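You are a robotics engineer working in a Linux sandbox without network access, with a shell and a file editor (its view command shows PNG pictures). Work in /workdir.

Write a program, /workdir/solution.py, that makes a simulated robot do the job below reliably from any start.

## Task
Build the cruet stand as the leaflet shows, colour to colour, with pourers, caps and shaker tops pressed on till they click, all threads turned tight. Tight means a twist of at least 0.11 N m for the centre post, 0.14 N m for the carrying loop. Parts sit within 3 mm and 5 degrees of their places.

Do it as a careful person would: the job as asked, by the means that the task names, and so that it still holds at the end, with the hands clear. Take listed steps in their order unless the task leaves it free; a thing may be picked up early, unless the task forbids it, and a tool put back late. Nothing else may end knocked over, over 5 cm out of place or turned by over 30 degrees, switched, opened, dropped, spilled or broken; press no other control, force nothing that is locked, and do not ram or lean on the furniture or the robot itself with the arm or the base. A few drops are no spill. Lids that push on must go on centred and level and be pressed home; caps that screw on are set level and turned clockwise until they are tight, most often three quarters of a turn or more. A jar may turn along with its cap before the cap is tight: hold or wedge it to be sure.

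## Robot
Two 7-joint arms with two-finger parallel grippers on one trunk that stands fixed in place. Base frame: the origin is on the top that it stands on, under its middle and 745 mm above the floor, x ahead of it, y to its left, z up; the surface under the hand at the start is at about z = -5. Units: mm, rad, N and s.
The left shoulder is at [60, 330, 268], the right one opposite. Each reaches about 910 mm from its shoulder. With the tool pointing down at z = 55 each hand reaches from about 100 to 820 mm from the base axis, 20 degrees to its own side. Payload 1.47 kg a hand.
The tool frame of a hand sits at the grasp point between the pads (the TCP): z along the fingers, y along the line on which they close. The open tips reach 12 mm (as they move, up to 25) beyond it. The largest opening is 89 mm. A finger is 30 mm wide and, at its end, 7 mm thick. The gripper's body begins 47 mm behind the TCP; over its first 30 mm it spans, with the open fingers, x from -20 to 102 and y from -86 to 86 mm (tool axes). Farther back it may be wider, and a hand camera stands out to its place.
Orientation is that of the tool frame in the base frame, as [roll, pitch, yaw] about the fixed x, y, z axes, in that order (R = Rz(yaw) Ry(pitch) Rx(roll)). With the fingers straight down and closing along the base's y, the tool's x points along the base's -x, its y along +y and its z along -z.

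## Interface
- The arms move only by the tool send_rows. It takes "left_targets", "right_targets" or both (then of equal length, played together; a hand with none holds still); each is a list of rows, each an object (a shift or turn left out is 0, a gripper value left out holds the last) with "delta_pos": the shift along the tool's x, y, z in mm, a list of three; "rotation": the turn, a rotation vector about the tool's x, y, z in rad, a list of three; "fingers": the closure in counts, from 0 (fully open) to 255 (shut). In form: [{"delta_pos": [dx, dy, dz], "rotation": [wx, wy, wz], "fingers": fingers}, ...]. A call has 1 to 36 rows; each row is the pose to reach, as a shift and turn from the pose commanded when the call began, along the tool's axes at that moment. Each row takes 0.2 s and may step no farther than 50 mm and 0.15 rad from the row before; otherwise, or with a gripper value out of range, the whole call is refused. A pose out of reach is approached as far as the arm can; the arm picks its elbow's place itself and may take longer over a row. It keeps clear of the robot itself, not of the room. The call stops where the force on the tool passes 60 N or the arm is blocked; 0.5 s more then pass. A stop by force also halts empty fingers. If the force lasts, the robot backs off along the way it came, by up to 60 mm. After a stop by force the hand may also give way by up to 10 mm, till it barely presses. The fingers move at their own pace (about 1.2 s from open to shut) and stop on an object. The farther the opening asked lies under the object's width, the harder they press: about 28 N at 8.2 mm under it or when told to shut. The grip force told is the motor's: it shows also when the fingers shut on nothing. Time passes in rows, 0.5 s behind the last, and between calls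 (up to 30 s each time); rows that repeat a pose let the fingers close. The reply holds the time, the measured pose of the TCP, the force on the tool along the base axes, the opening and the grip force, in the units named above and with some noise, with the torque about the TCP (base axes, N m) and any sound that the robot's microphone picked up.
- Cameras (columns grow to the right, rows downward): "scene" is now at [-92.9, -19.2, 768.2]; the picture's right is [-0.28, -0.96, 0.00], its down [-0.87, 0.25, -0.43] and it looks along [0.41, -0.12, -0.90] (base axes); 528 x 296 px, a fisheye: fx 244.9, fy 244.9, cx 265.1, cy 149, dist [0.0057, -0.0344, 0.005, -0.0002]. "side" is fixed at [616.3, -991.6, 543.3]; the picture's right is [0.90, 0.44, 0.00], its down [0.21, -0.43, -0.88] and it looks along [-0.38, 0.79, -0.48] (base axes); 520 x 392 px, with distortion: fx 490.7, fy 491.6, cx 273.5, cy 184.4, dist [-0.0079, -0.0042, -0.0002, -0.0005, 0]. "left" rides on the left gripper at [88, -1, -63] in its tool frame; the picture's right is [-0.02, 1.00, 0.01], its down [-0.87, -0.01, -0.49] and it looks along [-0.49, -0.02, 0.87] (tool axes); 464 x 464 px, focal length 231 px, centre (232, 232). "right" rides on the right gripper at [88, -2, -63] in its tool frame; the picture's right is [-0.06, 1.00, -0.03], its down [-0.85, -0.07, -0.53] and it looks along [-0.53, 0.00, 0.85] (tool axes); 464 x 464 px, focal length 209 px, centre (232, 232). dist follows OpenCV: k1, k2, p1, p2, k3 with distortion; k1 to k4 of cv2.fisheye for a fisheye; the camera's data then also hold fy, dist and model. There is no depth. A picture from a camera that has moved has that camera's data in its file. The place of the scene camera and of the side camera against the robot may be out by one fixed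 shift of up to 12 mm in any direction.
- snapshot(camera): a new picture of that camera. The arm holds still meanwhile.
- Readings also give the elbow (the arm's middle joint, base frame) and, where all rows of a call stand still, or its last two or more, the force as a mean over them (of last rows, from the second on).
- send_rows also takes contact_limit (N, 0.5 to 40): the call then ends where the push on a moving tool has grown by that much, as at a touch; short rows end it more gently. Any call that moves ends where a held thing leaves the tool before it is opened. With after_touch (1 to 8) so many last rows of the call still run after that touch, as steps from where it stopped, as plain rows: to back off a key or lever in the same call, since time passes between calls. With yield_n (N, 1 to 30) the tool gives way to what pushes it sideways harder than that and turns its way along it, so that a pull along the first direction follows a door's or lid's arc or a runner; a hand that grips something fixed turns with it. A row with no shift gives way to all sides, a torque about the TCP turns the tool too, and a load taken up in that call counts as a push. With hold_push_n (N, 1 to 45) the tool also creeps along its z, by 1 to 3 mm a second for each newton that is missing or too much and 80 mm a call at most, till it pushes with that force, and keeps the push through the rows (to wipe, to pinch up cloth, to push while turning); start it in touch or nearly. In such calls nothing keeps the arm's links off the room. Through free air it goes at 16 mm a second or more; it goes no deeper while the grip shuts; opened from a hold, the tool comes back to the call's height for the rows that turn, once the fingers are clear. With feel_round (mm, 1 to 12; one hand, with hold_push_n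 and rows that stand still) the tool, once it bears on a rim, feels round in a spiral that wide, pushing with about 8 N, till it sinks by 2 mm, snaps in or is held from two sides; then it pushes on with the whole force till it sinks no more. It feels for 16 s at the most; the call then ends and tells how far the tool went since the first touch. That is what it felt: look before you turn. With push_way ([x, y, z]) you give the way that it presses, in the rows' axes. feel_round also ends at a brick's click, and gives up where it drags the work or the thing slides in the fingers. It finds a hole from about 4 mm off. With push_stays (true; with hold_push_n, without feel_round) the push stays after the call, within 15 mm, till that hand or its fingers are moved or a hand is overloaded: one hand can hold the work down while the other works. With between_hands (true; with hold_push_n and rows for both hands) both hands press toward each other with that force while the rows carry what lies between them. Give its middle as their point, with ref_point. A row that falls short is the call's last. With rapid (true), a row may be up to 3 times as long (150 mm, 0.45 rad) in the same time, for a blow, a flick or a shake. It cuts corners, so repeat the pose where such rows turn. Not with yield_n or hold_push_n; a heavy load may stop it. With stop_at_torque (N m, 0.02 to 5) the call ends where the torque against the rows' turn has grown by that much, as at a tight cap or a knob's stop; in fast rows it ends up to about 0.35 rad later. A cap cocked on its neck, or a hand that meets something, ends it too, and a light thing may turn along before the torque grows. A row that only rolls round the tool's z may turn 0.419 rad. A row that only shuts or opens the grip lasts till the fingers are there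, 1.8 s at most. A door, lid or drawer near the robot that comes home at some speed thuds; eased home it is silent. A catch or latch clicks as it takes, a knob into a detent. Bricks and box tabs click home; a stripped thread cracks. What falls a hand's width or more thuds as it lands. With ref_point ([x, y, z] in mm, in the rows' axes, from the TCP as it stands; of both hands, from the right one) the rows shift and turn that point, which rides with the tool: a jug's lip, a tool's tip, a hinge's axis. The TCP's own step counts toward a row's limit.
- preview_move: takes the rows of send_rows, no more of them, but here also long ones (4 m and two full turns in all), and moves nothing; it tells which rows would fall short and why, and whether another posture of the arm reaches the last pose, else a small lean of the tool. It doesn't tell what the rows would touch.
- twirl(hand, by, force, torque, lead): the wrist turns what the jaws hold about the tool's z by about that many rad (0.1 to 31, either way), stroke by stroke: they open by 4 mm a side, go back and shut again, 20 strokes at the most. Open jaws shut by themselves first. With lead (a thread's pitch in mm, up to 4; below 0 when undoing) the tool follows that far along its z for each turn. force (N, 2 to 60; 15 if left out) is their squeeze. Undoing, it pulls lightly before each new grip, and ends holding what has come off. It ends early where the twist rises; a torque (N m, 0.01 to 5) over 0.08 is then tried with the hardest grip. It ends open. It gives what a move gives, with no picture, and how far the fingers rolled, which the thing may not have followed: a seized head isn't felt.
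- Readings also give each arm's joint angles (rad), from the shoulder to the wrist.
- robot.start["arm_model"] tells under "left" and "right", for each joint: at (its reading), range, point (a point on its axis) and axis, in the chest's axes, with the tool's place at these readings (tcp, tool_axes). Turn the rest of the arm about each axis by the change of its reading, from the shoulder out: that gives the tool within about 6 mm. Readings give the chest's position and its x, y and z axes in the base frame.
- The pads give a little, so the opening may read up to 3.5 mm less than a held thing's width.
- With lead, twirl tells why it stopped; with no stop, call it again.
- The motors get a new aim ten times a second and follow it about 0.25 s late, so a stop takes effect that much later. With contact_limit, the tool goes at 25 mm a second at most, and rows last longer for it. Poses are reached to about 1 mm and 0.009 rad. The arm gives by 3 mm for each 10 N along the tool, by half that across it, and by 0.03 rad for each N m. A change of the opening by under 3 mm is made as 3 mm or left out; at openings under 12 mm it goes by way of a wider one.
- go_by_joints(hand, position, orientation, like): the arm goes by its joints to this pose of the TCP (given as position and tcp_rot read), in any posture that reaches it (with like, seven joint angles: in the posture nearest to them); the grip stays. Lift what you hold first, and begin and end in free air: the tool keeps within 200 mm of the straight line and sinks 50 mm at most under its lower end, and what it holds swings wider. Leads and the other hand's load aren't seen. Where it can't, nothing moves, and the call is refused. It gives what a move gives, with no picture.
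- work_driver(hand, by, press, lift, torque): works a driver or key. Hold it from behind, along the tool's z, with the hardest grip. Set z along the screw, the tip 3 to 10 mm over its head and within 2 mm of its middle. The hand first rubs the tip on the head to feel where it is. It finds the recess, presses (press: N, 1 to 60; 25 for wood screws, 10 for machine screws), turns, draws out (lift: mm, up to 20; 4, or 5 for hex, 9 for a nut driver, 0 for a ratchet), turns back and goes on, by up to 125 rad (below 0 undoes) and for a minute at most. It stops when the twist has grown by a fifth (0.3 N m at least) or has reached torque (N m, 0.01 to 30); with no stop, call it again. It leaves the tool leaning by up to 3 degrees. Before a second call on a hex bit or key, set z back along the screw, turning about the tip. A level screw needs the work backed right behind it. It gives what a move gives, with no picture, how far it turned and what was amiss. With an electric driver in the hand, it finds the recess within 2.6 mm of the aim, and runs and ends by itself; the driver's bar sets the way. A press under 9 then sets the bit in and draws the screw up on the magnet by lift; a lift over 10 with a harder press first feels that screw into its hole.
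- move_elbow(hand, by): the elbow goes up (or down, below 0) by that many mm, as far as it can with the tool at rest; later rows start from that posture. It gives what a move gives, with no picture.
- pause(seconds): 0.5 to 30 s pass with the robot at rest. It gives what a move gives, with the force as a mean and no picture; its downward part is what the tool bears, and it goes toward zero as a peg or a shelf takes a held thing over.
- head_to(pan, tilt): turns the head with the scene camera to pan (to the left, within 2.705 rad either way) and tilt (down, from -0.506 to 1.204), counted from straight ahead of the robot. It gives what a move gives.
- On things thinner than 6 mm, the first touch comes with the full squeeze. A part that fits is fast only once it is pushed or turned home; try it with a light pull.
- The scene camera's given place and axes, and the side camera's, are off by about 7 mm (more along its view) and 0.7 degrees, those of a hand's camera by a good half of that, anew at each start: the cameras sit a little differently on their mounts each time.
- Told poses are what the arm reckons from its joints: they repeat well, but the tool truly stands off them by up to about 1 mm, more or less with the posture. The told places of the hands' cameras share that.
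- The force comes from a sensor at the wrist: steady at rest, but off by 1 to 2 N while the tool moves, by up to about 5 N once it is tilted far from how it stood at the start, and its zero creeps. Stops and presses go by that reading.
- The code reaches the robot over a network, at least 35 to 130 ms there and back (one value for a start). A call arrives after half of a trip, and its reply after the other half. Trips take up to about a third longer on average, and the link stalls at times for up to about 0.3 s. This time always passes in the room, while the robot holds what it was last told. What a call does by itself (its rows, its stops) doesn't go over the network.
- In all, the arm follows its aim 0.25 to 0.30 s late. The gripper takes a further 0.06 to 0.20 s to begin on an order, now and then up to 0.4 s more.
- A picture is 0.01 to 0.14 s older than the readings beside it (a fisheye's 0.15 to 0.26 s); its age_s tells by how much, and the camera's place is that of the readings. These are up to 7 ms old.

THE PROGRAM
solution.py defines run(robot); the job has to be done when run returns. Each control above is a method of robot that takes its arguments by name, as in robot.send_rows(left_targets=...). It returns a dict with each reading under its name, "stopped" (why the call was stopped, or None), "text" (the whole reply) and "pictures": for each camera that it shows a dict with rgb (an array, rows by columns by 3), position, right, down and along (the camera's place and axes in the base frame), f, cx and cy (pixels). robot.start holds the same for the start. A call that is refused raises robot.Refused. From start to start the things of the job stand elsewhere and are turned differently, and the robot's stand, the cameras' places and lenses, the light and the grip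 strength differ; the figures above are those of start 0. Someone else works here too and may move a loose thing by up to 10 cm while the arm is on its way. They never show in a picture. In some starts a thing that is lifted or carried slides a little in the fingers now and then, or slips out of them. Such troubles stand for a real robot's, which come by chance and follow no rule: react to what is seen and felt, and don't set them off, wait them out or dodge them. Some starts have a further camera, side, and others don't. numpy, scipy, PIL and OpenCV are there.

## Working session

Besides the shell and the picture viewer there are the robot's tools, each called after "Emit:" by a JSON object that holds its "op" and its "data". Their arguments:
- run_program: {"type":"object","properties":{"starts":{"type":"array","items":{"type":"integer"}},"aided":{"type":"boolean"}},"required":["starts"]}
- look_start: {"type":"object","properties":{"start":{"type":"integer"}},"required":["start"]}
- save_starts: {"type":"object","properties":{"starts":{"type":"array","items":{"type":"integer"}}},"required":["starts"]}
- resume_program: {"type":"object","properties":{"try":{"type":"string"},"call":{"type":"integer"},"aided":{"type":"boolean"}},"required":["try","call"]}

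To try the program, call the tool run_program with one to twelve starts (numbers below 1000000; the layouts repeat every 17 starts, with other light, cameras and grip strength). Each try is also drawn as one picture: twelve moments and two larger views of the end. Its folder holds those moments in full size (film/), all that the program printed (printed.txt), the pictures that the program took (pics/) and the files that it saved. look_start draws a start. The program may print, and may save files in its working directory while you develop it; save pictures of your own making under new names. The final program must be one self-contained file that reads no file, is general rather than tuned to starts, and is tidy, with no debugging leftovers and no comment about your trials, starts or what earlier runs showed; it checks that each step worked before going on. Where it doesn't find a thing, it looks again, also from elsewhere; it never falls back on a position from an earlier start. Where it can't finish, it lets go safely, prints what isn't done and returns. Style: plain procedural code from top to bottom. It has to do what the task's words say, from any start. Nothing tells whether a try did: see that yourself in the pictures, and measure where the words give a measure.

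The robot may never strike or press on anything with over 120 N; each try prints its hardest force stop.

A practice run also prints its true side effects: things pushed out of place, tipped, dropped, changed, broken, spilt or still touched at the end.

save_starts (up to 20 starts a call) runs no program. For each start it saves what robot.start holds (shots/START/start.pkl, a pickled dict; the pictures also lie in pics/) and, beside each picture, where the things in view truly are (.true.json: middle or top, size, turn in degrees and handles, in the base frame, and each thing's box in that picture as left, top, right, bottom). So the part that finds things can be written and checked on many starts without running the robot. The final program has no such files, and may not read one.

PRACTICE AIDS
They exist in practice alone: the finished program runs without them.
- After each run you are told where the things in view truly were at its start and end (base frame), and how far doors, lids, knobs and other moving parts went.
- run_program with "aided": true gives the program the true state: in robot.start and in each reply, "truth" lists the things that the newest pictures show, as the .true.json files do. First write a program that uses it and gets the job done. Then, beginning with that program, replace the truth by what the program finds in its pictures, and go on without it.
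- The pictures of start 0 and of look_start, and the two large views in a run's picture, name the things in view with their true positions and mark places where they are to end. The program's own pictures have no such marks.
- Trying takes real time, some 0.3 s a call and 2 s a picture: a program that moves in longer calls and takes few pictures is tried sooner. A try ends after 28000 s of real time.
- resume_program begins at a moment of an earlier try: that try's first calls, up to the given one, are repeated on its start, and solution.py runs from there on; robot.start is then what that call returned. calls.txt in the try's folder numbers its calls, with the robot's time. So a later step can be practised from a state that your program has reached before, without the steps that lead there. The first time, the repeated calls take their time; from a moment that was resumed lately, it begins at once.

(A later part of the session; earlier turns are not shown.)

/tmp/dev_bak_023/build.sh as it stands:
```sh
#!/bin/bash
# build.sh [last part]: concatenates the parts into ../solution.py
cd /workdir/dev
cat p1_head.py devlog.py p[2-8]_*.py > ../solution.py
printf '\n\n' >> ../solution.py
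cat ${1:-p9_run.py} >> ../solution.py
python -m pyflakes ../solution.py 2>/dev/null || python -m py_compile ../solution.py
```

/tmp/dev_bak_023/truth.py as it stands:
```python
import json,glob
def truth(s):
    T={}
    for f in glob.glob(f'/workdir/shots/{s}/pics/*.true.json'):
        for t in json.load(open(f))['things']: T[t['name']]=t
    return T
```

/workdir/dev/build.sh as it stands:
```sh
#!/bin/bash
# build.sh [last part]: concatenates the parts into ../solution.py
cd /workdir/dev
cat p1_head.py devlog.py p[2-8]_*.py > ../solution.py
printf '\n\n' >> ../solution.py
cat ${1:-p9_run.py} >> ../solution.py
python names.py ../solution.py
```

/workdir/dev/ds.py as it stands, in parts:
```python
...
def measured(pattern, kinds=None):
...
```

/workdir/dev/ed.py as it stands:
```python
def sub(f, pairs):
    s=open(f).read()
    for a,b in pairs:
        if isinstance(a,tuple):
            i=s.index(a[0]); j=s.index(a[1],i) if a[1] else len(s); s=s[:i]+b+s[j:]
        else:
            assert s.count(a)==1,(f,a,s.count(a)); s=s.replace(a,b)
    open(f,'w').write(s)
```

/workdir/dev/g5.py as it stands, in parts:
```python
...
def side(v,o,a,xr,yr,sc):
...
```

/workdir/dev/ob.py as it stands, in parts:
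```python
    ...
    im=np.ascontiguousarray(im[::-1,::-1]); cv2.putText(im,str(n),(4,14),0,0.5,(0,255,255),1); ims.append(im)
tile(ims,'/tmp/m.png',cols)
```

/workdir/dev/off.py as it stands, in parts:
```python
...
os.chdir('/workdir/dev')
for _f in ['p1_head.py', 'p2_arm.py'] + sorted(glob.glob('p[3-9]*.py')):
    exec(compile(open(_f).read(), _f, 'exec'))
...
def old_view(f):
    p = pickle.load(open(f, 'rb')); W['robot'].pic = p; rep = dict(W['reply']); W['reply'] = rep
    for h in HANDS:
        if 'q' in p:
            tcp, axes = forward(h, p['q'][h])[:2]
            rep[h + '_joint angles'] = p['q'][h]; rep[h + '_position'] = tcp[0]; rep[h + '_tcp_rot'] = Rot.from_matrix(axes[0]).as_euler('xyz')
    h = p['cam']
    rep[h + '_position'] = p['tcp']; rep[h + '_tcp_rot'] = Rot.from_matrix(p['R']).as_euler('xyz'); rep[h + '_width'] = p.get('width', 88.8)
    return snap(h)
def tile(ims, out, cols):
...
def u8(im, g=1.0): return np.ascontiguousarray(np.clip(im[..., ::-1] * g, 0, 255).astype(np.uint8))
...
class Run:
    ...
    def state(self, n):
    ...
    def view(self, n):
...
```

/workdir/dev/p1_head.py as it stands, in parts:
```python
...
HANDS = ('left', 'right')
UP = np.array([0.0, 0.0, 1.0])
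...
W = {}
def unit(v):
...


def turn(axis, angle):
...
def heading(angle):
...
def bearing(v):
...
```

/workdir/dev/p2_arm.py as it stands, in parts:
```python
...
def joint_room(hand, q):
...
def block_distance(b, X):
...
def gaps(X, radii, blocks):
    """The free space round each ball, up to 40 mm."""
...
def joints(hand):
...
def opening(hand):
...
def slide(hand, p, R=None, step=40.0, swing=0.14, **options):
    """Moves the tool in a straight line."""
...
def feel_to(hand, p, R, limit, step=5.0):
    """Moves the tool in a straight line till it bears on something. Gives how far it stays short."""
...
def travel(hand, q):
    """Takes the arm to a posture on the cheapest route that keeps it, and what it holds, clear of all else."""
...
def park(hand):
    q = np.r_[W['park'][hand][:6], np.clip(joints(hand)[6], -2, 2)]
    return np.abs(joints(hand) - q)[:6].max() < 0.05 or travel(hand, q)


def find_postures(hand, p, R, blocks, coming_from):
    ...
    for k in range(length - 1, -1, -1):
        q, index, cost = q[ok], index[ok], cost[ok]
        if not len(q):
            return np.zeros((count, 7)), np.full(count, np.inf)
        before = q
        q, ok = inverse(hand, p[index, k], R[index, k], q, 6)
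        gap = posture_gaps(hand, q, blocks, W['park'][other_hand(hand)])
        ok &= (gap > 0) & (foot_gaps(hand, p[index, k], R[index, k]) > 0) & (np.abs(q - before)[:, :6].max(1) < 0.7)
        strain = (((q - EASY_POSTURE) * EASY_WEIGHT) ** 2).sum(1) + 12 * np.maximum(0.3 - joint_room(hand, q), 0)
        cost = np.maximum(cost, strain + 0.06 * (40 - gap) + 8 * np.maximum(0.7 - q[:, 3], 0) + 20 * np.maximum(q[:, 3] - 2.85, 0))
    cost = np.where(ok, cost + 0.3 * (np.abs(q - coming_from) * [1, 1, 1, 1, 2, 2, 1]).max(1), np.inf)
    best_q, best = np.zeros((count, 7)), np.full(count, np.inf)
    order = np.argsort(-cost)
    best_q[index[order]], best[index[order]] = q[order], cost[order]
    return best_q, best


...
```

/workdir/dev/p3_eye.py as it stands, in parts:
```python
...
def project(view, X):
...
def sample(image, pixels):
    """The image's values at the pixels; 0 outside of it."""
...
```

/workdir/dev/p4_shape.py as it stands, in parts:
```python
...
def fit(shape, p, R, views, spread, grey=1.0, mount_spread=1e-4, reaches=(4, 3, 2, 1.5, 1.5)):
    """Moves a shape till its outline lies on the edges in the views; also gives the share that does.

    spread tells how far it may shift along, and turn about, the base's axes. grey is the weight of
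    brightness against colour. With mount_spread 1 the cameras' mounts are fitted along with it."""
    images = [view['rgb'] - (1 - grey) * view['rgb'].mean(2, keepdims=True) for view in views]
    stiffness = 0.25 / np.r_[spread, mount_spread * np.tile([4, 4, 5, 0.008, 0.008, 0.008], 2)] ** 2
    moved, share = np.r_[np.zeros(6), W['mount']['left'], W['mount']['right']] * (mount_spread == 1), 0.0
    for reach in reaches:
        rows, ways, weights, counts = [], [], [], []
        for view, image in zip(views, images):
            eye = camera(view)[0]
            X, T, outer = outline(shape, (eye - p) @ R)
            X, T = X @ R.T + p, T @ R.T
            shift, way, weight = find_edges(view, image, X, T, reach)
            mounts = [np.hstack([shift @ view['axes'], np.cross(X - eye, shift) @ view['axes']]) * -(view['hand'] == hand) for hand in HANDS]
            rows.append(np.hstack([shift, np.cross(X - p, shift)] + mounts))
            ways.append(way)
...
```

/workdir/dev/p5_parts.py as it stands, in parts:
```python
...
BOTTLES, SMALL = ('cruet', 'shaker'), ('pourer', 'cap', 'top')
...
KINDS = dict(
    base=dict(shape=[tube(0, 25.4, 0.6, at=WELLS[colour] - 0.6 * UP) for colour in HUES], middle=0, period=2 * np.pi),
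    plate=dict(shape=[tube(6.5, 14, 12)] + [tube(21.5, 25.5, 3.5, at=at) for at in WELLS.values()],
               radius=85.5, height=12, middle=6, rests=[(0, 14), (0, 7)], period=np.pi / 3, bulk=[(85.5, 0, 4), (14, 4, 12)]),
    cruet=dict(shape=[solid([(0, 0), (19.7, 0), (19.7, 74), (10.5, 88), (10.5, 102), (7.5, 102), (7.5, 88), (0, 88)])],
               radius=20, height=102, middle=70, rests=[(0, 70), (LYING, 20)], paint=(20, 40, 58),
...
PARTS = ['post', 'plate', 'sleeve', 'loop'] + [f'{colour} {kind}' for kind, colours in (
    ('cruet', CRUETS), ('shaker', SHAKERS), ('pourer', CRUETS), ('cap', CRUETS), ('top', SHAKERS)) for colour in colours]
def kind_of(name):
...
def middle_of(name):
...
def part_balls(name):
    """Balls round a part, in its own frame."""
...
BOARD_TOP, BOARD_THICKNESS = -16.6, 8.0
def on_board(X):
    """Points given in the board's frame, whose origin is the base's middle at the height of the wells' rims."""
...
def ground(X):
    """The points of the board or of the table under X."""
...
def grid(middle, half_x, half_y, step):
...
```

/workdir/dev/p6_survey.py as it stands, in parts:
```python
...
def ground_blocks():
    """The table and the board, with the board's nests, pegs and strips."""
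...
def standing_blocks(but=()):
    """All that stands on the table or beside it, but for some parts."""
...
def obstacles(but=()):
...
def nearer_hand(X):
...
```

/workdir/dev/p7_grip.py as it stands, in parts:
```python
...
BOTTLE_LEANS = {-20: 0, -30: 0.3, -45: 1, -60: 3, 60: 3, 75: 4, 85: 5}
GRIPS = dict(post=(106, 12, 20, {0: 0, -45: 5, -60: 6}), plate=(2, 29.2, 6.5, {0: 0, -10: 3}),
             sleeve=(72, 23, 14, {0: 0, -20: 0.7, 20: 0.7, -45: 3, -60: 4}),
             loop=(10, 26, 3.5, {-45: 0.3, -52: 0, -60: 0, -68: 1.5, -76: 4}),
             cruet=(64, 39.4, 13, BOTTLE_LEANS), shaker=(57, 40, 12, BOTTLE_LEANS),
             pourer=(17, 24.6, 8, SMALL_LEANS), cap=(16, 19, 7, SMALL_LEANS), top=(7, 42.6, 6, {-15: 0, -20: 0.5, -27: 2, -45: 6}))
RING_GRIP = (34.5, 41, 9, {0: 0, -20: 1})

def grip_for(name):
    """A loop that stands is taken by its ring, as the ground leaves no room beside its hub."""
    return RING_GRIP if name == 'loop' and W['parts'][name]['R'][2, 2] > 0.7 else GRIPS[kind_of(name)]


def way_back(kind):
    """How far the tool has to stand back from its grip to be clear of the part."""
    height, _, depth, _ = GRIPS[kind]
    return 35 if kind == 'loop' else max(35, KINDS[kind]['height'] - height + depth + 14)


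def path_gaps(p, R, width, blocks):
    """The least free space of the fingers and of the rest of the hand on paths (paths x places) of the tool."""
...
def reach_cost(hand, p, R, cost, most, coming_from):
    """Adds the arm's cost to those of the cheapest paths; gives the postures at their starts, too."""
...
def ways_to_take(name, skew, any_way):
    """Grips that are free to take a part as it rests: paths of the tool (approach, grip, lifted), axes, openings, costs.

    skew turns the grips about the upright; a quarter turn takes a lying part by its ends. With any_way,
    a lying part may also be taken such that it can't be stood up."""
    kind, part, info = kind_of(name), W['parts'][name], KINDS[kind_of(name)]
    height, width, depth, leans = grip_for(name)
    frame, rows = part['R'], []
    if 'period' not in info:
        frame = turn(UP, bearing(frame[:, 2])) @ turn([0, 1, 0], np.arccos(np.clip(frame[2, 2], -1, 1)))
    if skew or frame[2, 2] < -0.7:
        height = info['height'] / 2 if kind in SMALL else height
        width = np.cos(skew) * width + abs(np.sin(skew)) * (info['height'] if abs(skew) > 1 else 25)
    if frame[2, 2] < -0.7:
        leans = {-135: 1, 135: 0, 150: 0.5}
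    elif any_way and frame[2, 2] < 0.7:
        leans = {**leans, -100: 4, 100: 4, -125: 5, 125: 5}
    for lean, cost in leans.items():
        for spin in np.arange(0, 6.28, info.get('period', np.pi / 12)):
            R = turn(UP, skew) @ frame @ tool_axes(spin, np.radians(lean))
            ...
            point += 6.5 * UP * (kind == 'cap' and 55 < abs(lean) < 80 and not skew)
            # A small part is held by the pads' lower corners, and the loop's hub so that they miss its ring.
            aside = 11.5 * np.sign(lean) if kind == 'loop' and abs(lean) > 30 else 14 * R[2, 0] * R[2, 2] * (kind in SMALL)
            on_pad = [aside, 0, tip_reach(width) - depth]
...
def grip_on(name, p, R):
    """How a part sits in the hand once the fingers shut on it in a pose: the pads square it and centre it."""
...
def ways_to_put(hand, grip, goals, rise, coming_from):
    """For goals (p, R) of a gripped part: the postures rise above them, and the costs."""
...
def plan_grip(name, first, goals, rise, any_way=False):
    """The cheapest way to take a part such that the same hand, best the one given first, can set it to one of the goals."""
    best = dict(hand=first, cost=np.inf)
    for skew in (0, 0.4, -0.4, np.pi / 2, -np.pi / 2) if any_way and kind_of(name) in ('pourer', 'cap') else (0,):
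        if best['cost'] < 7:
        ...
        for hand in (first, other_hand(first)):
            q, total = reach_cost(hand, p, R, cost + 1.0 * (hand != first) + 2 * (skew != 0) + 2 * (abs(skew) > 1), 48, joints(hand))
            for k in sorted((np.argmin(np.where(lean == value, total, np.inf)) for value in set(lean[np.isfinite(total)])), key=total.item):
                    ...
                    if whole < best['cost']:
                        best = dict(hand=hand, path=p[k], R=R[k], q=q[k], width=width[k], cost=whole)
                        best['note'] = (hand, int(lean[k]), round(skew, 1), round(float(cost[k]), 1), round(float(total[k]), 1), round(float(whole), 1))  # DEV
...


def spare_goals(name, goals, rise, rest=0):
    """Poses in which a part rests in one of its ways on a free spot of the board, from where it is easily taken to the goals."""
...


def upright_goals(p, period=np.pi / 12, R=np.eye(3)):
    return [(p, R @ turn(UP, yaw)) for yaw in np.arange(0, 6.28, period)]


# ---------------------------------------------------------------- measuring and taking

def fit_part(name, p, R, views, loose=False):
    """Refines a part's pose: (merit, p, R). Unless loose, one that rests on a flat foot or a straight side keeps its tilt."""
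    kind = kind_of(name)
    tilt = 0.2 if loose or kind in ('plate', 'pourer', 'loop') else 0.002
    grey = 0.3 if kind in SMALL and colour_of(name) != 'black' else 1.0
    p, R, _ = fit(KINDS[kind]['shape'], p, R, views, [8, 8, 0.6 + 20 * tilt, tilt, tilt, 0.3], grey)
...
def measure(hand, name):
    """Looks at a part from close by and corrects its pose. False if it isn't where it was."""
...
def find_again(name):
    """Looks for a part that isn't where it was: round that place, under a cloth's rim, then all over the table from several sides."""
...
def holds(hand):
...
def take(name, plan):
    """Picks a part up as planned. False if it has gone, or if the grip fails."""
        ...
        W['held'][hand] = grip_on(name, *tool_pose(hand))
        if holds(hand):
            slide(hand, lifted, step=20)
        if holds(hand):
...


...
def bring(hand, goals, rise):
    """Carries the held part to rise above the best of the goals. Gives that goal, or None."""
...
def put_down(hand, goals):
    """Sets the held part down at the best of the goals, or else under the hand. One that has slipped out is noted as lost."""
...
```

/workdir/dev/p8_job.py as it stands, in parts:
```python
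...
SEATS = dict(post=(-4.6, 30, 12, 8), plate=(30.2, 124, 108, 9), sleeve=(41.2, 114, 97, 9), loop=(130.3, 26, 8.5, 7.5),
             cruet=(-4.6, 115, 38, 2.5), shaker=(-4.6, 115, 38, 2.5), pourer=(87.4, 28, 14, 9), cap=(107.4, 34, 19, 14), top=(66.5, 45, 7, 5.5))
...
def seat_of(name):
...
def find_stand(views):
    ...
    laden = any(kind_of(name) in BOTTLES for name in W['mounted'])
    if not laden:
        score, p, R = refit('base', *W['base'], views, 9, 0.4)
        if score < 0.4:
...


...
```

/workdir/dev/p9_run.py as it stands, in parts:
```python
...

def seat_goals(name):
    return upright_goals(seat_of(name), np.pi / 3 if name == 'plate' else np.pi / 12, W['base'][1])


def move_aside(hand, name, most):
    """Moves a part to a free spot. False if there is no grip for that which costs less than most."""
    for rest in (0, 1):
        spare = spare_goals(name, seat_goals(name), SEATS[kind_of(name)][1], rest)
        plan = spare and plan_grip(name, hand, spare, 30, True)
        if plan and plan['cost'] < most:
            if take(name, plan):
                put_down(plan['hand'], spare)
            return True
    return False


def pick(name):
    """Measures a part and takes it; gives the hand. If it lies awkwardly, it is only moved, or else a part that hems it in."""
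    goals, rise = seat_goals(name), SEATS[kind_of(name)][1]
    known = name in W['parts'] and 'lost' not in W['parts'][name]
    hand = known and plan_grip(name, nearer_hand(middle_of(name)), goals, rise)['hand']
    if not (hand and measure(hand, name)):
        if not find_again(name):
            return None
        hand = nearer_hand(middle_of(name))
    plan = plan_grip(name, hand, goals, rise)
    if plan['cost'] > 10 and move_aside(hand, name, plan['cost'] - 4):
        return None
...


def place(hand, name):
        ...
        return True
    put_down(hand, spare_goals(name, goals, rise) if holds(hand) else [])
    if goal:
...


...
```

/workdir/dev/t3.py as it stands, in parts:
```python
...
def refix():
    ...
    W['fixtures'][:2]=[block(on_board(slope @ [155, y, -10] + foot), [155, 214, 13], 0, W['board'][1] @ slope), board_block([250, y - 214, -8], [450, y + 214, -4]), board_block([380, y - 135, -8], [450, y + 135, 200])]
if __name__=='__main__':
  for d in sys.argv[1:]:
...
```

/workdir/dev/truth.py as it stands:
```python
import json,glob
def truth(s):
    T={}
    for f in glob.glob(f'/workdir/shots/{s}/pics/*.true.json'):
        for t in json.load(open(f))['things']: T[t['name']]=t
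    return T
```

```bash
cd /workdir/dev; cat > /tmp/e.py <<'E'
import sys; sys.path.insert(0,'/workdir/dev')
from ed import sub
sub('p7_grip.py',[
("for skew in (0, 0.4, -0.4, np.pi / 2, -np.pi / 2) if any_way","for skew in np.array([0, 1, -1, 4, -4, 2, -2, 3, -3]) * np.pi / 8 if any_way"),
("leans = {**leans, -100: 4, 100: 4, -125: 5, 125: 5}","leans = {**leans, -100: 4, 100: 4, -113: 4.5, -125: 5, 125: 5, -135: 5.5}"),
("+ 2 * (skew != 0) + 2 * (abs(skew) > 1), 48","+ 2 * (skew != 0) + 2 * (abs(skew) > 0.5), 48"),
("width=width[k], cost=whole)","width=width[k], skew=skew, cost=whole)"),
("""        if holds(hand):
            slide(hand, lifted, step=20)""","""        if plan['skew'] and 15 < opening(hand) < plan['width'] - 2:
            W['held'][hand]['width'] = opening(hand) + 1
        if holds(hand):
            slide(hand, lifted, step=20)"""),
])
sub('p2_arm.py',[
("+ 12 * np.maximum(0.3 - joint_room(hand, q), 0)\n","+ 12 * np.maximum(0.3 - joint_room(hand, q), 0) + 3 * (q[:, 5] < 0.1)\n"),
("""    return np.abs(joints(hand) - q)[:6].max() < 0.05 or travel(hand, q)
""","""    if np.abs(joints(hand) - q)[:6].max() < 0.05 or travel(hand, q):
        return True
    p, R = W['aim'][hand]
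    return p[2] < 350 and feel_to(hand, p + 60 * UP, R, 8) < 50 and travel(hand, q)
""")])
sub('p4_shape.py',[("    for reach in reaches:\n","    for reach in reaches if views else ():\n")])
sub('p8_job.py',[("    if not laden:\n","    if views and not laden:\n")])
E
python /tmp/e.py; ./build.sh; (timeout 550 python t3.py 027_start54 027_start51 027_start64 027_start62 > /tmp/o1 & timeout 550 python t3.py 027_start48 027_start49 023_start38 027_start58 > /tmp/o2; wait); cat /tmp/o1 /tmp/o2
```

```text
unused: ['_copy']
027_start54 42 1 3 2 4 1 1 1 1 2 3 
   black pourer [ 179. -433.    5.] None -> ('left', -45, np.float64(-1.6), 0.0, 7.8, 8.5)
 7 4 
   yellow pourer [247. 360.   5.] ('right', 90, 0, 6.3, 9.9, 11.4) -> ('left', -113, np.float64(0.0), 4.6, 6.0, 7.2)
   black cap [195. 214.  11.] ('right', 90, 0, 4.0, 7.8, 13.7) -> ('left', -125, np.float64(0.0), 5.5, 6.0, 8.0)
 4 
   blue cap [  83. -427.    3.] None -> ('right', -125, np.float64(-0.8), 5.5, 14.7, 17.2)
   blue cap [  83. -427.    3.] None -> ('right', -35, np.float64(-1.2), 0.9, 7.7, 10.3)
   red cap [152. 296.   3.] ('right', -35, 0, 4.5, 13.8, 15.3) -> ('left', -45, np.float64(1.6), 0.7, 7.8, 9.2)
   red cap [152. 296.   3.] None -> ('left', -45, np.float64(-1.6), 0.7, 7.8, 9.5)
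   yellow cap [  95. -244.    3.] None -> ('left', -35, np.float64(1.6), 2.6, 11.6, 13.2)
   yellow cap [  95. -244.    3.] None -> ('right', -35, np.float64(-1.2), 4.5, 10.4, 11.2)
 7 5
027_start51 43 1 6 2 4 1 1 2 3 4 4 3 3 5 3 8 
   black cap [100. 129.   5.] ('right', 90, 0, 7.4, 9.9, 14.5) -> ('right', -45, np.float64(-1.6), 0.2, 6.4, 8.8)
 5 4 
   red cap [145. 274.  13.] None -> ('left', -45, np.float64(-1.6), 0.2, 7.4, 9.1)
   red cap [145. 274.  13.] None -> ('left', -45, np.float64(1.6), 0.2, 7.4, 9.7)
   yellow cap [ 201. -316.   13.] ('right', 90, 0, 7.4, 17.0, 21.2) -> ('right', -45, np.float64(-1.6), 0.2, 6.6, 9.0)
   yellow cap [ 201. -316.   13.] ('right', 90, 0, 7.4, 16.3, 20.6) -> ('right', -45, np.float64(1.6), 0.2, 6.6, 7.9)
 7 
   orange top [ 339. -411.   10.] None -> None -> None

027_start64 48 3 4 2 6 1 1 1 4 5 
   orange shaker [281. 709.  65.] ('left', -20, 0, 0.0, 0.6, 14.7) -> ('left', -20, 0, 0.0, 0.6, 1.1)
 3 
   blue pourer [173. 457.  13.] ('right', -60, 0, 4.6, 9.5, 12.4) -> ('left', -125, np.float64(0.0), 5.1, 5.7, 7.9)
 3 3 4 5 4 9 4 
   red cap [ 33. 568.   2.] ('left', 90, 0, 4.0, 11.5, 15.1) -> ('left', -45, np.float64(1.6), 0.2, 6.6, 7.8)
 4 
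   yellow cap [101. 107.   2.] ('left', -45, 0, 4.1, 14.3, 15.8) -> ('left', -113, np.float64(0.0), 5.8, 7.2, 9.0)
   green top [302. 503.   7.] ('left', -20, 0, 2.9, 3.5, 10.6) -> ('left', -15, 0, 2.5, 3.2, 4.5)
   orange top [467. -23.   7.] ('left', -15, 0, 2.5, 4.2, 14.2) -> ('right', -15, 0, 2.5, 3.2, 4.1)

027_start62 41 1 5 2 2 1 1 1 1 3 5 5 8 3 
   yellow pourer [ 275. -341.   15.] ('right', -45, 0, 0.0, 8.7, 10.1) -> ('right', -60, np.float64(1.2), 0.8, 5.9, 6.6) -> ('right', -35, np.float64(0.4), 0.5, 6.6, 9.4)
 1 
   black cap [228. 452.   6.] None -> None -> None
 6 
   blue cap [ 184. -342.   12.] None -> ('right', -45, np.float64(1.2), 0.2, 6.7, 8.0)
   red cap [194. 353.   4.] None -> ('left', -45, np.float64(-1.6), 0.2, 6.8, 8.4)
 5 4 
   yellow cap [ 135. -103.    4.] ('right', 90, 0, 7.4, 14.0, 18.1) -> ('left', 100, np.float64(0.0), 4.5, 6.8, 8.6)
 4 5
027_start48 46 1 4 2 4 1 1 2 2 8 4 2 1 5 
   yellow pourer [194. 328.   7.] ('right', 90, 0, 6.3, 11.1, 13.1) -> ('left', -45, np.float64(-1.2), 0.0, 7.1, 9.1) -> ('left', 60, np.float64(-0.4), 5.9, 12.2, 19.2)
 4 
   black cap [188. 254.  12.] None -> ('left', -125, np.float64(0.0), 5.4, 5.9, 8.4)
 9 5 
   red cap [ 253. -319.   12.] ('right', -75, 0, 3.7, 12.0, 14.9) -> ('right', -125, np.float64(0.0), 5.5, 6.0, 8.2)
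 4 5 
   yellow cap [ 256. -445.   12.] ('right', 90, 0, 7.4, 13.1, 16.7) -> ('right', -113, np.float64(0.0), 4.9, 5.5, 7.4)
   green top [ 416. -444.    9.] ('right', -20, 0, 2.9, 3.4, 10.3) -> ('right', -15, 0, 2.5, 3.1, 4.7)
   orange top [312.  38.   9.] None -> None -> ('left', -135, 0, 3.1, 4.3, 14.0)

027_start49 27 1 3 2 4 1 1 1 1 3 3 4 9 
   red pourer [ 122. -438.   12.] None -> ('right', -45, np.float64(1.6), 0.4, 7.0, 7.8)
 4 7 4 6 
   blue cap [ 166. -412.   17.] None -> ('right', -45, np.float64(1.2), 0.2, 6.6, 8.1)
   red cap [203. 316.   9.] None -> ('left', -35, np.float64(0.4), 4.5, 9.9, 11.7)
   red cap [203. 316.   9.] None -> ('left', -35, np.float64(1.6), 4.5, 12.0, 12.8)
 7 
   yellow cap [ 252. -241.   17.] ('right', 90, 0, 7.4, 14.7, 18.2) -> ('right', -45, np.float64(1.6), 0.2, 6.5, 8.8)
 6 5
023_start38 36 1 3 2 2 1 1 2 3 5 3 4 6 3 9 4 
   black cap [ 94. 111.   4.] ('left', -35, 0, 5.6, 12.2, 13.3) -> ('left', -113, np.float64(0.0), 7.0, 7.8, 9.9) -> ('left', 60, np.float64(0.0), 2.8, 12.0, 15.6)
 4 
   blue cap [ 194. -577.   12.] ('right', 90, 0, 4.0, 7.0, 10.9) -> ('right', -100, np.float64(0.0), 4.5, 5.3, 7.0) -> ('right', 60, np.float64(0.0), 2.4, 10.0, 13.2)
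 10 
   red cap [ 88. 225.   4.] None -> ('right', -35, np.float64(-1.6), 0.9, 9.1, 10.9)
   yellow cap [ 275. -331.   12.] ('right', -75, 0, 3.0, 11.1, 13.2) -> ('right', -113, np.float64(0.0), 4.9, 6.6, 8.6)
 4 5 6
027_start58 27 1 3 2 5 1 1 1 1 3 2 5 
   blue pourer [ 87. 227.   6.] ('right', 60, 0, 5.9, 13.8, 15.8) -> ('left', -45, np.float64(0.4), 3.1, 6.9, 8.1)
 4 2 5 4 8 
   blue cap [ 101. -215.    3.] None -> ('left', -45, np.float64(1.6), 0.2, 8.4, 11.2)
 4 9 
   yellow cap [ 149. -101.    3.] ('right', 90, 0, 9.6, 11.6, 14.7) -> ('left', -45, np.float64(-1.2), 0.2, 6.6, 8.3)
   yellow cap [ 149. -101.    3.] ('right', -75, 0, 3.0, 11.7, 13.8) -> ('left', 90, np.float64(0.0), 4.0, 6.4, 8.3)
 4 5
```

```bash
cd /workdir/dev; grep -a -h -E "found (orange top|green top)" ../runs/027_start{51,48}/log.txt;  grep -a -h -E "found black cap" ../runs/027_start62/log.txt; cat > /tmp/a.py <<'E'
import sys; sys.path.insert(0,'/workdir/dev')
from off import *
def crops(r,X,k=4,size=160):
    N=len(r.meta)-1; c=[]
    for n in range(1,N+1):
        m=r.meta[n]; d=X-np.array(m['picture']['position'])
        if unit(d)@np.array(m['picture']['along'])>0.7: c.append((np.linalg.norm(d),n))
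    ims=[]
    for d,n in sorted(c):
        v=r.view(n); px=project(v,X)
        if sample(v['clear'],px[None])[0]>0.5:
            s=d/v['f']*2.0; M=np.array([[s,0,size/2-px[0]*s],[0,s,size/2-px[1]*s]])
            im=cv2.warpAffine(u8(255*(v['rgb']/255)**0.7),M,(size,size),flags=cv2.INTER_CUBIC)
            cv2.putText(im,str(n),(4,14),0,0.5,(0,255,255),1); ims.append(im)
            if len(ims)==k: break
    return ims
if __name__=='__main__':
  ims=[]
  for d,name in (('027_start51','orange top'),('027_start48','orange top'),('027_start62','black cap')):
    r=Run(d); r.state(len(r.meta)-1); ims+=crops(r,middle_of(name),5)
  tile(ims,'/tmp/m.png',5)
E
cp /tmp/a.py cr.py; python /tmp/a.py
```

```text
[63.1 116] found green top 0.7 [276.51  45.73   3.24] [0. 0. 1.] [0.62, 0.34, 0.14]
[63.1 121] found orange top 0.48 [ 338.65 -410.69   16.24] [ 0.  0. -1.] [0.46, 0.31, 0.26]
[60.9 108] found green top 0.74 [ 415.57 -443.64    2.95] [0. 0. 1.] [0.65, 0.3, 0.23]
[60.9 113] found orange top 0.48 [312.19  38.19  15.95] [ 0.  0. -1.] [0.44, 0.37, 0.26]
[58.7 117] found black cap 0.53 [228.02 452.48  -5.52] [0. 0. 1.] [0.53, 0.43, 0.31]
```

View /tmp/m.png

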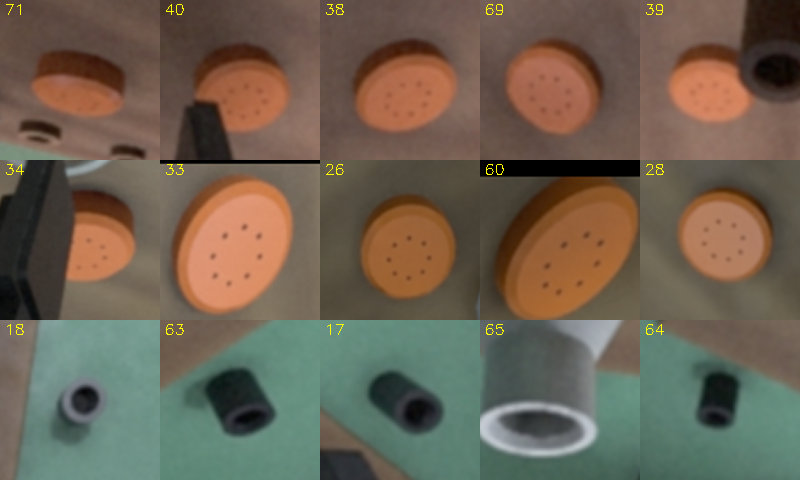

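```bash
cd /workdir/dev; cat ds.py; cat > /tmp/a.py <<'E'
import sys; sys.path.insert(0,'/workdir/dev')
from off import *
r=Run('027_start62'); r.state(len(r.meta)-1); name='black cap'; P=W['parts'][name]; W['parts'][name]=dict(p=P['p']+23*P['R'][:,2],R=P['R']*[1,-1,-1]); W['unseen']=[]
print((middle_of(name)-W['board'][0])@W['board'][1])
p,R,width,cost,lean=ways_to_take(name,0,True); print(len(cost),np.isfinite(cost).sum(),cost.min())
for hand in HANDS:
    q,total=reach_cost(hand,p,R,cost,48,joints(hand)); print(total.min(),np.isfinite(total).sum())
sg=spare_goals(name,seat_goals(name),34,0); print(len(sg),sg[0])
plan_grip(name,'left',sg,30,True)
q,total=reach_cost('left',p,R,cost,48,joints('left'))
for k in np.argsort(total)[:6]:
    g=grip_on(name,p[k,2],R[k]); print(lean[k],total[k],g['p'],g['R'][:,2],g['width'],ways_to_put('left',g,sg,30,q[k])[1].min())
E
python /tmp/a.py
```

```text
from off import *
import re
def measured(pattern, kinds=None):
    for d in sorted(glob.glob('/workdir/runs/%s_*'%pattern)):
        r=Run(d)
        for l in open(d+'/log.txt'):
            m=re.search(r'measured ([a-z ]+) ([\d.-]+) ([\d.-]+) ([\d.-]+) \[(.*?)\] \[(.*?)\] \[(.*?)\] \[(.*?)\]',l)
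            if m and (kinds is None or kind_of(m[1]) in kinds):
                name=m[1]; p=np.array(m[5].split(),float); a=unit(np.array(m[6].split(),float)); ns=eval(m[8]+',')
                T={t['name']:t for n in ns for t in (r.meta[n]['truth'] or [])}
                t=T.get(TN.get(name,name.replace(' cap',' spout cap').replace(' top',' shaker top')))
                r.state(ns[-1]); R=turn(UP,bearing(a))@turn([0,1,0],np.arccos(a[2]))
                yield r,name,p,R,r.views(ns),t,float(m[3])
[-158.32  403.59  -13.15]
144 80 0.5
1.036722228426626 39
3.988514619133458 4
grip black cap ('left', -45, 0, 0.2, 2.6, 3.6) [ 1.13  0.76 -0.03  1.58 -0.95  1.01  2.14]
96 (array([ 506.38, -130.91,   13.03]), array([[-0.  ,  0.41, -0.91],
       [-0.  , -0.91, -0.41],
       [-1.  ,  0.  ,  0.  ]]))
grip black cap None None
150 1.036722228426626 [ 0.31 -0.    8.04] [0.5  0.   0.87] 19 inf
150 1.0415597936083656 [ 0.31 -0.    8.04] [0.5  0.   0.87] 19 inf
150 1.0466299202723777 [ 0.31 -0.    8.04] [0.5  0.   0.87] 19 inf
150 1.0618259803932544 [ 0.31 -0.    8.04] [0.5  0.   0.87] 19 inf
150 1.0710616053083166 [ 0.31 -0.    8.04] [0.5  0.   0.87] 19 inf
150 1.09873086852931 [0.31 0.   8.04] [ 0.5  -0.    0.87] 19 inf
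```

```bash
cd /workdir/dev; cat > /tmp/e.py <<'E'
import sys; sys.path.insert(0,'/workdir/dev')
from ed import sub
sub('p7_grip.py',[
("""    if skew or frame[2, 2] < -0.7:
        height = info['height'] / 2 if kind in SMALL else height
        width = np.cos(skew) * width + abs(np.sin(skew)) * (info['height'] if abs(skew) > 1 else 25)
    if frame[2, 2] < -0.7:
        leans = {-135: 1, 135: 0, 150: 0.5}
""","""    if skew:
        height, width = info['height'] / 2, np.cos(skew) * width + abs(np.sin(skew)) * (info['height'] if abs(skew) > 1 else 25)
    if frame[2, 2] < -0.7:
        # What stands on its head is taken such that it can be laid on its side.
        height, leans, by_corners = 6.5, {-135: 1, 135: 0, 150: 0.5}, kind == 'top'
"""),
("    frame, rows = part['R'], []\n","    frame, by_corners, rows = part['R'], kind in SMALL, []\n"),
("R[2, 2] * (kind in SMALL)","R[2, 2] * by_corners")])
E
python /tmp/e.py; python /tmp/a.py | grep grip; cat > /tmp/b.py <<'E'
import sys; sys.path.insert(0,'/workdir/dev')
from ds import *
for pat in ('021','023','025','027'):
  for r,name,p,R,views,t,sc in measured(pat,('top',)):
    W.setdefault('cloths',[])
    m=p+6.5*R[:,2]; out=[]
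    for tilt in (0,np.pi):
        Rk=turn([0,1,0],tilt); out.append(round(float(fit_part(name,m-6.5*Rk[:,2],Rk,views)[0]),2))
    print(r.s,name[:1],R[2,2].round(1),out,end=' | ')
E
python /tmp/b.py
```

```text
grip black cap ('left', -45, 0, 0.2, 2.6, 3.6) [ 1.13  0.76 -0.03  1.58 -0.95  1.01  2.14]
grip black cap None None
18 o 1.0 [0.78, 0.57] | 18 g 1.0 [0.7, 0.55] | 19 g 1.0 [0.7, 0.53] | 19 o 1.0 [0.75, 0.57] | 21 o 1.0 [0.76, 0.56] | 21 g 1.0 [0.73, 0.53] | 22 g 1.0 [0.71, 0.52] | 22 o 1.0 [0.71, 0.55] | 24 o 1.0 [0.77, 0.57] | 24 g 1.0 [0.8, 0.65] | 25 o 1.0 [0.71, 0.54] | 25 g 1.0 [0.7, 0.52] | 27 o 1.0 [0.71, 0.54] | 27 g 1.0 [0.7, 0.57] | 28 o 1.0 [0.7, 0.54] | 28 g 1.0 [0.7, 0.51] | 29 g 1.0 [0.71, 0.49] | 29 o 1.0 [0.76, 0.57] | 33 g 1.0 [0.66, 0.49] | 33 o 1.0 [0.72, 0.54] | 35 g 1.0 [0.73, 0.57] | 35 o 1.0 [0.74, 0.56] | 38 g 1.0 [0.66, 0.49] | 38 o 1.0 [0.74, 0.53] | 39 g 1.0 [0.73, 0.55] | 39 o 1.0 [0.78, 0.59] | 39 o 1.0 [0.77, 0.6] | 40 g 1.0 [0.69, 0.52] | 40 o 1.0 [0.79, 0.58] | 43 g 1.0 [0.65, 0.47] | 43 g 1.0 [0.76, 0.57] | 43 o 1.0 [0.75, 0.55] | 42 g 1.0 [0.68, 0.47] | 42 o 1.0 [0.72, 0.53] | 44 g 1.0 [0.6, 0.47] | 44 o 1.0 [0.68, 0.52] | 46 g 1.0 [0.7, 0.51] | 46 o 1.0 [0.73, 0.53] | 54 g 1.0 [0.65, 0.48] | 54 o 1.0 [0.75, 0.55] | 58 g 1.0 [0.7, 0.52] | 58 o 1.0 [0.73, 0.54] | 
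```

```bash
cd /workdir/dev; cat >> /tmp/a.py <<'E'
for L in (-135,135):
    k=np.argmin(np.where(lean==L,total,np.inf)); g=grip_on(name,p[k,2],R[k]); print('L',L,lean[k],cost[lean==L].min(),total[k],g['p'],g['R'][:,2])
    RR = np.array([goal_R @ g['R'].T for _, goal_R in sg]); at = np.array([goal_p for goal_p, _ in sg]) - RR @ g['p']
    pp = np.stack([at + 30 * UP, at + 15 * UP, at, at - 35 * RR[:, :, 2]], 1)
    f,b=path_gaps(pp, RR, g['width'] + 8, obstacles([name])); print('L',f.reshape(4,-1).max(1),b.reshape(4,-1).max(1), RR[f.argmax()][:,2], RR[f.argmax()][:,0])
E
python /tmp/a.py | grep ^L
```

```text
L -135 -135 1.0 3.496669120895011 [ 4.6 -0.  13.4] [-0.71  0.    0.71]
L [-4.18 -1.18  1.82  5.82] [-31.  -32.5 -34.  -33.9] [-0.65 -0.29 -0.71] [ 0.65  0.29 -0.71]
L 135 -135 inf 4.12998536320797 [ 4.6  0.  13.4] [-0.71  0.    0.71]
L [-4.18 -1.18  1.82  5.82] [-31.  -32.5 -34.  -33.9] [-0.65 -0.29 -0.71] [ 0.65  0.29 -0.71]
```

```bash
cd /workdir/dev; sed -i 's/{-135: 1, 135: 0, 150: 0.5}/{-122: 0, -126: 0, 144: 0, 148: 0}/' p7_grip.py; sed -i 's/for L in (-135,135)/for L in (-122,-126,144,148)/' /tmp/a.py; python /tmp/a.py | grep -E "^L|grip"; cat > /tmp/b.py <<'E'
import sys; sys.path.insert(0,'/workdir/dev')
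from off import *
import off
off.log=lambda *a: None
r=Run('027_start62'); r.state(len(r.meta)-1); W['unseen']=[]
for name in ('green top','black cap','blue pourer'):
  info=KINDS[kind_of(name)]
  for tilt,h in info['rests']:
    R=turn(UP,1.0)@turn([0,1,0],tilt); W['parts'][name]=dict(p=ground(np.array([400.,250,0]))+h*UP-info['middle']*R[:,2],R=R)
    goals,rise=seat_goals(name),SEATS[kind_of(name)][1]
    s=f"{name} {tilt:.1f} {plan_grip(name,'left',goals,rise).get('note')}"
    for rest in (0,1):
        sg=spare_goals(name,goals,rise,rest); p2=plan_grip(name,'left',sg,30,True) if sg else {}; s+=f" -> {len(sg)} {p2.get('note')}"
    print(s)
E
python /tmp/b.py
```

```text
grip black cap ('left', -45, 0, 0.2, 2.6, 3.6) [ 1.13  0.76 -0.03  1.58 -0.95  1.01  2.14]
grip black cap None None
L -122 -122 0.034385439997484446 3.167826066939076 [ 4.66  0.   15.08] [-0.85 -0.    0.53]
L [-2.6  0.4  3.4  7.4] [-34.7  -34.7  -34.7  -31.67] [-0.48 -0.22 -0.85] [ 0.77  0.35 -0.53]
L -126 -126 0.04230508197642201 2.770102164319063 [ 4.45 -0.   14.76] [-0.81  0.    0.59]
L [-3.14 -0.14  2.86  6.86] [-36.84 -36.47 -36.28 -32.28] [-0.54 -0.24 -0.81] [ 0.74  0.33 -0.59]
L 144 144 0.34708998431537536 0.8375735417169451 [-3.82 -0.   12.74] [0.59 0.   0.81]
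L [-4.95 -1.95  1.05  5.05] [-30.84 -27.84 -26.94 -28.94] [-0.74 -0.33 -0.59] [-0.54 -0.24  0.81]
L 148 148 0.0 0.511247949530209 [-3.44 -0.   12.49] [0.53 0.   0.85]
L [-5.2 -2.2  0.8  4.8] [-32.61 -31.16 -31.16 -31.16] [-0.77 -0.35 -0.53] [-0.48 -0.22  0.85]
green top 0.0 ('left', -20, 0, 2.9, 3.4, 4.0) -> 96 ('left', -15, 0, 2.5, 3.1, 4.7) -> 96 ('right', -20, 0, 2.9, 5.3, 13.0)
green top 1.6 ('left', -27, 0, 2.0, 3.5, 4.7) -> 96 ('left', -27, 0, 2.0, 3.5, 9.5) -> 96 ('left', 100, 0, 4.0, 5.0, 5.8)
green top 3.1 None -> 96 None -> 96 None
black cap 1.6 None -> 96 ('left', 90, np.float64(-0.8), 6.2, 11.1, 13.6) -> 96 None
black cap 0.0 None -> 96 None -> 96 ('left', 0, np.float64(-0.8), 2.2, 7.1, 8.4)
black cap 3.1 None -> 96 None -> 96 None
blue pourer 1.6 None -> 96 ('left', 60, np.float64(-1.2), 3.1, 7.5, 9.5) -> 96 ('left', -35, np.float64(0.8), 5.3, 10.7, 12.2)
blue pourer 0.0 None -> 96 ('left', -35, np.float64(-0.8), 2.0, 6.5, 15.0) -> 96 ('left', -20, np.float64(0.4), 1.8, 4.3, 5.2)
```

```bash
cd /workdir/dev; cat > /tmp/e.py <<'E'
import sys; sys.path.insert(0,'/workdir/dev')
from ed import sub
sub('p7_grip.py',[
(("def spare_goals(","def upright_goals"),'''def spare_goals(name, rest=0, count=1):
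    """Sets of poses, one for each free spot of the board, in which a part rests in one of its ways and is easily taken to its seat."""
    info, part, found = KINDS[kind_of(name)], W['parts'][name], []
    tilt, height = info['rests'][rest]
    places = on_board(grid([50, 0, BOARD_TOP + height], 130, 400, 25)).reshape(-1, 3)
    room = np.min([block_distance(b, places) + (60 if b['half'][2] < 14 and b['radius'] < 30 else 0)
                   for b in standing_blocks([name]) + ground_blocks()[2:]], axis=0)
    worth = np.minimum(room, 125) - 0.06 * np.linalg.norm(places - [400, 0, 0], axis=1)
    for _ in range(3):
        place = places[worth.argmax()]
        worth[np.linalg.norm(places - place, axis=1) < 90] = -np.inf
        for yaw in bearing(W['arm'][nearer_hand(place)]['point'][0] - place) + np.array([0, 0.9, -0.9, 1.8, -1.8]):
            if sum(cost < 5 for cost, _ in found) < count:
                R = turn(UP, yaw) @ turn([0, 1, 0], tilt)
                W['parts'][name] = dict(p=place - info['middle'] * R[:, 2], R=R)
                found.append((plan_to_seat(name, nearer_hand(place))['cost'], W['parts'][name]))
    W['parts'][name] = part
    drops, period = (1, 4, 7, 11) if kind_of(name) in SMALL else (1,), info.get('period', np.pi / 12)
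    return [[goal for drop in drops for goal in upright_goals(pose['p'] + drop * UP, period, pose['R'])]
            for cost, pose in sorted(found, key=lambda f: f[0])[:count] if np.isfinite(cost)]


'''),
("""    return [(p, R @ turn(UP, yaw)) for yaw in np.arange(0, 6.28, period)]
""","""    return [(p, R @ turn(UP, yaw)) for yaw in np.arange(0, 6.28, period)]


def seat_goals(name):
    return upright_goals(seat_of(name), np.pi / 3 if name == 'plate' else np.pi / 12, W['base'][1])


def plan_to_seat(name, hand):
    return plan_grip(name, hand, seat_goals(name), SEATS[kind_of(name)][1])
""")])
sub('p9_run.py',[
(("def seat_goals(","    if plan['cost'] > 10"),'''def move_aside(hand, name, most):
    """Moves a part to a free spot. False if there is no grip for that which costs less than most."""
    for rest, count in ((0, 1), (1, 1), (0, 8), (1, 8))[:2 if np.isfinite(most) else 4]:
        for spare in spare_goals(name, rest, count):
            plan = plan_grip(name, hand, spare, 30, True)
            if plan['cost'] < most:
                if take(name, plan):
                    put_down(plan['hand'], spare)
                return True
    return False


def pick(name):
    """Measures a part and takes it; gives the hand. If it lies awkwardly, it is only moved, or else a part that hems it in."""
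    known = name in W['parts'] and 'lost' not in W['parts'][name]
    hand = known and plan_to_seat(name, nearer_hand(middle_of(name)))['hand']
    if not (hand and measure(hand, name)):
        if not find_again(name):
            return None
        hand = nearer_hand(middle_of(name))
    plan = plan_to_seat(name, hand)
'''),
("""    goals, rise = seat_goals(name), SEATS[kind_of(name)][1]
    goal = bring(hand, goals, rise)
""","""    goal = bring(hand, seat_goals(name), SEATS[kind_of(name)][1])
"""),
("spare_goals(name, goals, rise) if holds(hand) else [])","sum(spare_goals(name, count=3), []) if holds(hand) else [])")])
E
python /tmp/e.py; cat > /tmp/b.py <<'E'
import sys; sys.path.insert(0,'/workdir/dev')
from off import *
import off
off.log=lambda *a: None
def fake(name,plan): print('   ->',plan['note']); return False
off.take=fake
r=Run('027_start62'); r.state(len(r.meta)-1); W['unseen']=[]
name='black cap'; P=W['parts'][name]; W['parts'][name]=dict(p=P['p']+23*P['R'][:,2],R=P['R']*[1,-1,-1]); t0=time.time(); print(move_aside('left',name,np.inf),time.time()-t0)
for name in ('green top','black cap','blue pourer','loop','post','sleeve'):
  info=KINDS[kind_of(name)]
  for tilt,h in info['rests']:
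    r.state(len(r.meta)-1 if kind_of(name) in SMALL else 28)
    R=turn(UP,1.0)@turn([0,1,0],tilt); W['parts'][name]=dict(p=ground(np.array([400.,250,0] if kind_of(name) in SMALL else [300,280.,0]))+h*UP-info['middle']*R[:,2],R=R)
    plan=plan_to_seat(name,'left'); print(f"{name} {tilt:.1f} {plan.get('note')}")
    if plan['cost']>10: t0=time.time(); print('  ',move_aside('left',name,plan['cost']-4),time.time()-t0)
E
python /tmp/b.py
```

```text
   -> ('left', 144, np.float64(0.0), 0.3, 0.8, 7.3)
True 22.795620441436768
green top 0.0 None
   False 19.349504709243774
green top 1.6 ('left', -45, 0, 8.3, 9.6, 12.0)
   False 8.464462757110596
green top 3.1 None
   False 18.630695819854736
black cap 1.6 None
   False 32.14134454727173
black cap 0.0 ('left', 0, 0, 2.3, 3.2, 3.9)
black cap 3.1 None
   False 37.04974675178528
blue pourer 1.6 None
   False 28.827260971069336
blue pourer 0.0 ('left', 0, 0, 2.3, 3.1, 3.6)
loop 1.8 ('left', -60, 0, 0.1, 1.7, 3.0)
loop 0.0 ('left', -20, 0, 1.0, 1.6, 2.0)
post 0.0 ('left', 0, 0, 0.0, 3.5, 3.8)
post 1.6 None
   False 4.722104072570801
sleeve 0.0 ('left', -20, 0, 0.7, 0.9, 1.3)
sleeve 1.6 None
   False 6.6732017993927
```

```bash
cd /workdir/dev; ./build.sh; cat > t4.py <<'E'
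# random displaced parts: is there a plan?
from off import *
import off, copy
off.log=lambda *a: None
got=[]
def fake(name,plan): got.append(plan['note']); return False
off.take=fake
rng=np.random.default_rng(int(sys.argv[1])); T=time.time(); n=bad=0
runs=sorted(glob.glob('/workdir/runs/02[57]_*'))
while time.time()-T<float(sys.argv[2]):
    r=Run(rng.choice(runs)); k=next(i for i in range(1,len(r.meta)) if len(r.meta[i]['state']['parts'])); r.state(k); W['unseen']=[]; W['mounted']=[]
    import t3; t3.refix()
    for h in HANDS: W['reply'][h+'_joint angles']=W['park'][h]
    name=rng.choice(PARTS if len(sys.argv)<4 else [p for p in PARTS if kind_of(p) in sys.argv[3:]])
    if name not in W['parts']: continue
    for o in PARTS[:PARTS.index(name)]: W['parts'][o]=dict(p=seat_of(o),R=W['base'][1]); W['mounted'].append(o)
    info=KINDS[kind_of(name)]; m0=middle_of(name)
    tilt,h=info['rests'][0 if rng.random()<0.6 else rng.integers(len(info['rests']))]
    if name=='plate': h=7
    for _ in range(50):
        R=turn(UP,rng.uniform(0,6.28))@turn([0,1,0],tilt); m=ground(m0+rng.uniform(20,100)*heading(rng.uniform(0,6.28)))+h*UP
        W['parts'][name]=dict(p=m-info['middle']*R[:,2],R=R); B=part_balls(name)
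        if gaps((B[:,:3]@R.T+W['parts'][name]['p'])[None],B[:,3],standing_blocks([name])+ground_blocks()[2:]).min()>5: break
    else: continue
    n+=1; plan=plan_to_seat(name,nearer_hand(m))
    if not np.isfinite(plan['cost']) and not move_aside(nearer_hand(m),name,np.inf):
        bad+=1; near=sorted((round(np.linalg.norm((middle_of(o)-m)[:2])),o) for o in W['parts'] if o!=name)[:2]
        print(r.s,name,round(tilt,1),'board',((m-W['board'][0])@W['board'][1]).round(),'axis',(R[:,2]@W['board'][1]).round(1),near,np.isfinite(ways_to_take(name,0,True)[3]).sum(),flush=True)
print(n,bad)
E
(python t4.py 1 420 > /tmp/o1 2>&1 & python t4.py 2 420 > /tmp/o2 2>&1; wait); cat /tmp/o1 /tmp/o2
```

```text
unused: ['_copy']
42 plate 0 board [250. 390. -18.] axis [-0. -0.  1.] [(172, 'green shaker'), (251, 'red cruet')] 0
64 post 1.6 board [ 39. 131.  -5.] axis [ 0.9 -0.5 -0.1] [(98, 'green top'), (155, 'black cruet')] 0
41 post 1.6 board [-24. 164.  -5.] axis [-0.9 -0.3 -0.1] [(77, 'green top'), (105, 'yellow pourer')] 0
51 post 1.6 board [106.  76.  -5.] axis [-0.9  0.5 -0.1] [(157, 'loop'), (163, 'green top')] 0
45 sleeve 1.6 board [ 226. -168.   -5.] axis [ 0.6 -0.8  0. ] [(105, 'loop'), (126, 'blue cruet')] 2
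50 green top 3.1 board [ 246. -424.  -18.] axis [-0.  0. -1.] [(439, 'red cap'), (439, 'red cruet')] 8
51 post 1.6 board [ 64. 171.  -5.] axis [-0.9 -0.5 -0.1] [(68, 'green top'), (106, 'yellow pourer')] 0
49 plate 0 board [288. 382. -18.] axis [-0.  0.  1.] [(235, 'orange shaker'), (272, 'yellow cruet')] 0
270 8
58 yellow cap 3.1 board [-136.  -56.  -13.] axis [ 0.  0. -1.] [(88, 'green shaker'), (120, 'orange shaker')] 0
49 plate 0 board [258. 391. -18.] axis [-0.  0.  1.] [(208, 'orange shaker'), (242, 'yellow cruet')] 0
41 sleeve 1.6 board [  20. -197.   -5.] axis [ 0.8 -0.5 -0. ] [(94, 'orange shaker'), (97, 'black cruet')] 4
54 sleeve 1.6 board [ 148. -191.   -5.] axis [-1.  -0.1  0. ] [(44, 'blue cruet'), (94, 'black cruet')] 0
332 4
```

```bash
cd /workdir/dev; cat > /tmp/e.py <<'E'
import sys; sys.path.insert(0,'/workdir/dev')
from ed import sub
sub('p7_grip.py',[
(("def grip_for(","def way_back"),'''def grip_for(name):
    """A part that lies is taken less deep. A loop that stands is taken by its ring, as the ground leaves no room beside its hub."""
    height, width, depth, leans = GRIPS[kind_of(name)]
    if W['parts'][name]['R'][2, 2] < 0.7:
        return height, width, min(depth, 0.4 * width), leans
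    return RING_GRIP if name == 'loop' else GRIPS[kind_of(name)]


'''),
("{0: 0, -45: 5, -60: 6}","{0: 0, -45: 5, -60: 5, -75: 5, 75: 6}"),
("-45: 3, -60: 4})","-45: 3, -60: 4, -75: 5, 75: 6})"),
("part['R'], kind in SMALL, []","part['R'], kind in SMALL or kind in ('post', 'sleeve') and part['R'][2, 2] < 0.7, []"),
("# A small part is held by","# A part that lies low is held by")])
E
python /tmp/e.py; ./build.sh; (python t4.py 1 150 post sleeve > /tmp/o1 2>&1 & python t4.py 2 150 loop post > /tmp/o2 2>&1; wait); cat /tmp/o1 /tmp/o2
```

```text
unused: ['_copy']
280 0
49 loop 1.8 board [212. -44.  -5.] axis [-0.1 -1.  -0.2] [(100, 'green top'), (214, 'orange top')] 0
42 loop 0 board [  81. -269.    0.] axis [-0. -0.  1.] [(50, 'black cruet'), (91, 'orange shaker')] 0
49 loop 1.8 board [117.  25.  -5.] axis [ 0.2 -0.9 -0.2] [(99, 'green top'), (120, 'plate')] 0
42 loop 1.8 board [  83. -269.   -5.] axis [-0.9  0.3 -0.2] [(50, 'black cruet'), (89, 'orange shaker')] 0
54 loop 1.8 board [ 183. -156.   -5.] axis [-0.9 -0.4 -0.2] [(90, 'blue cruet'), (138, 'black cruet')] 0
423 5
```

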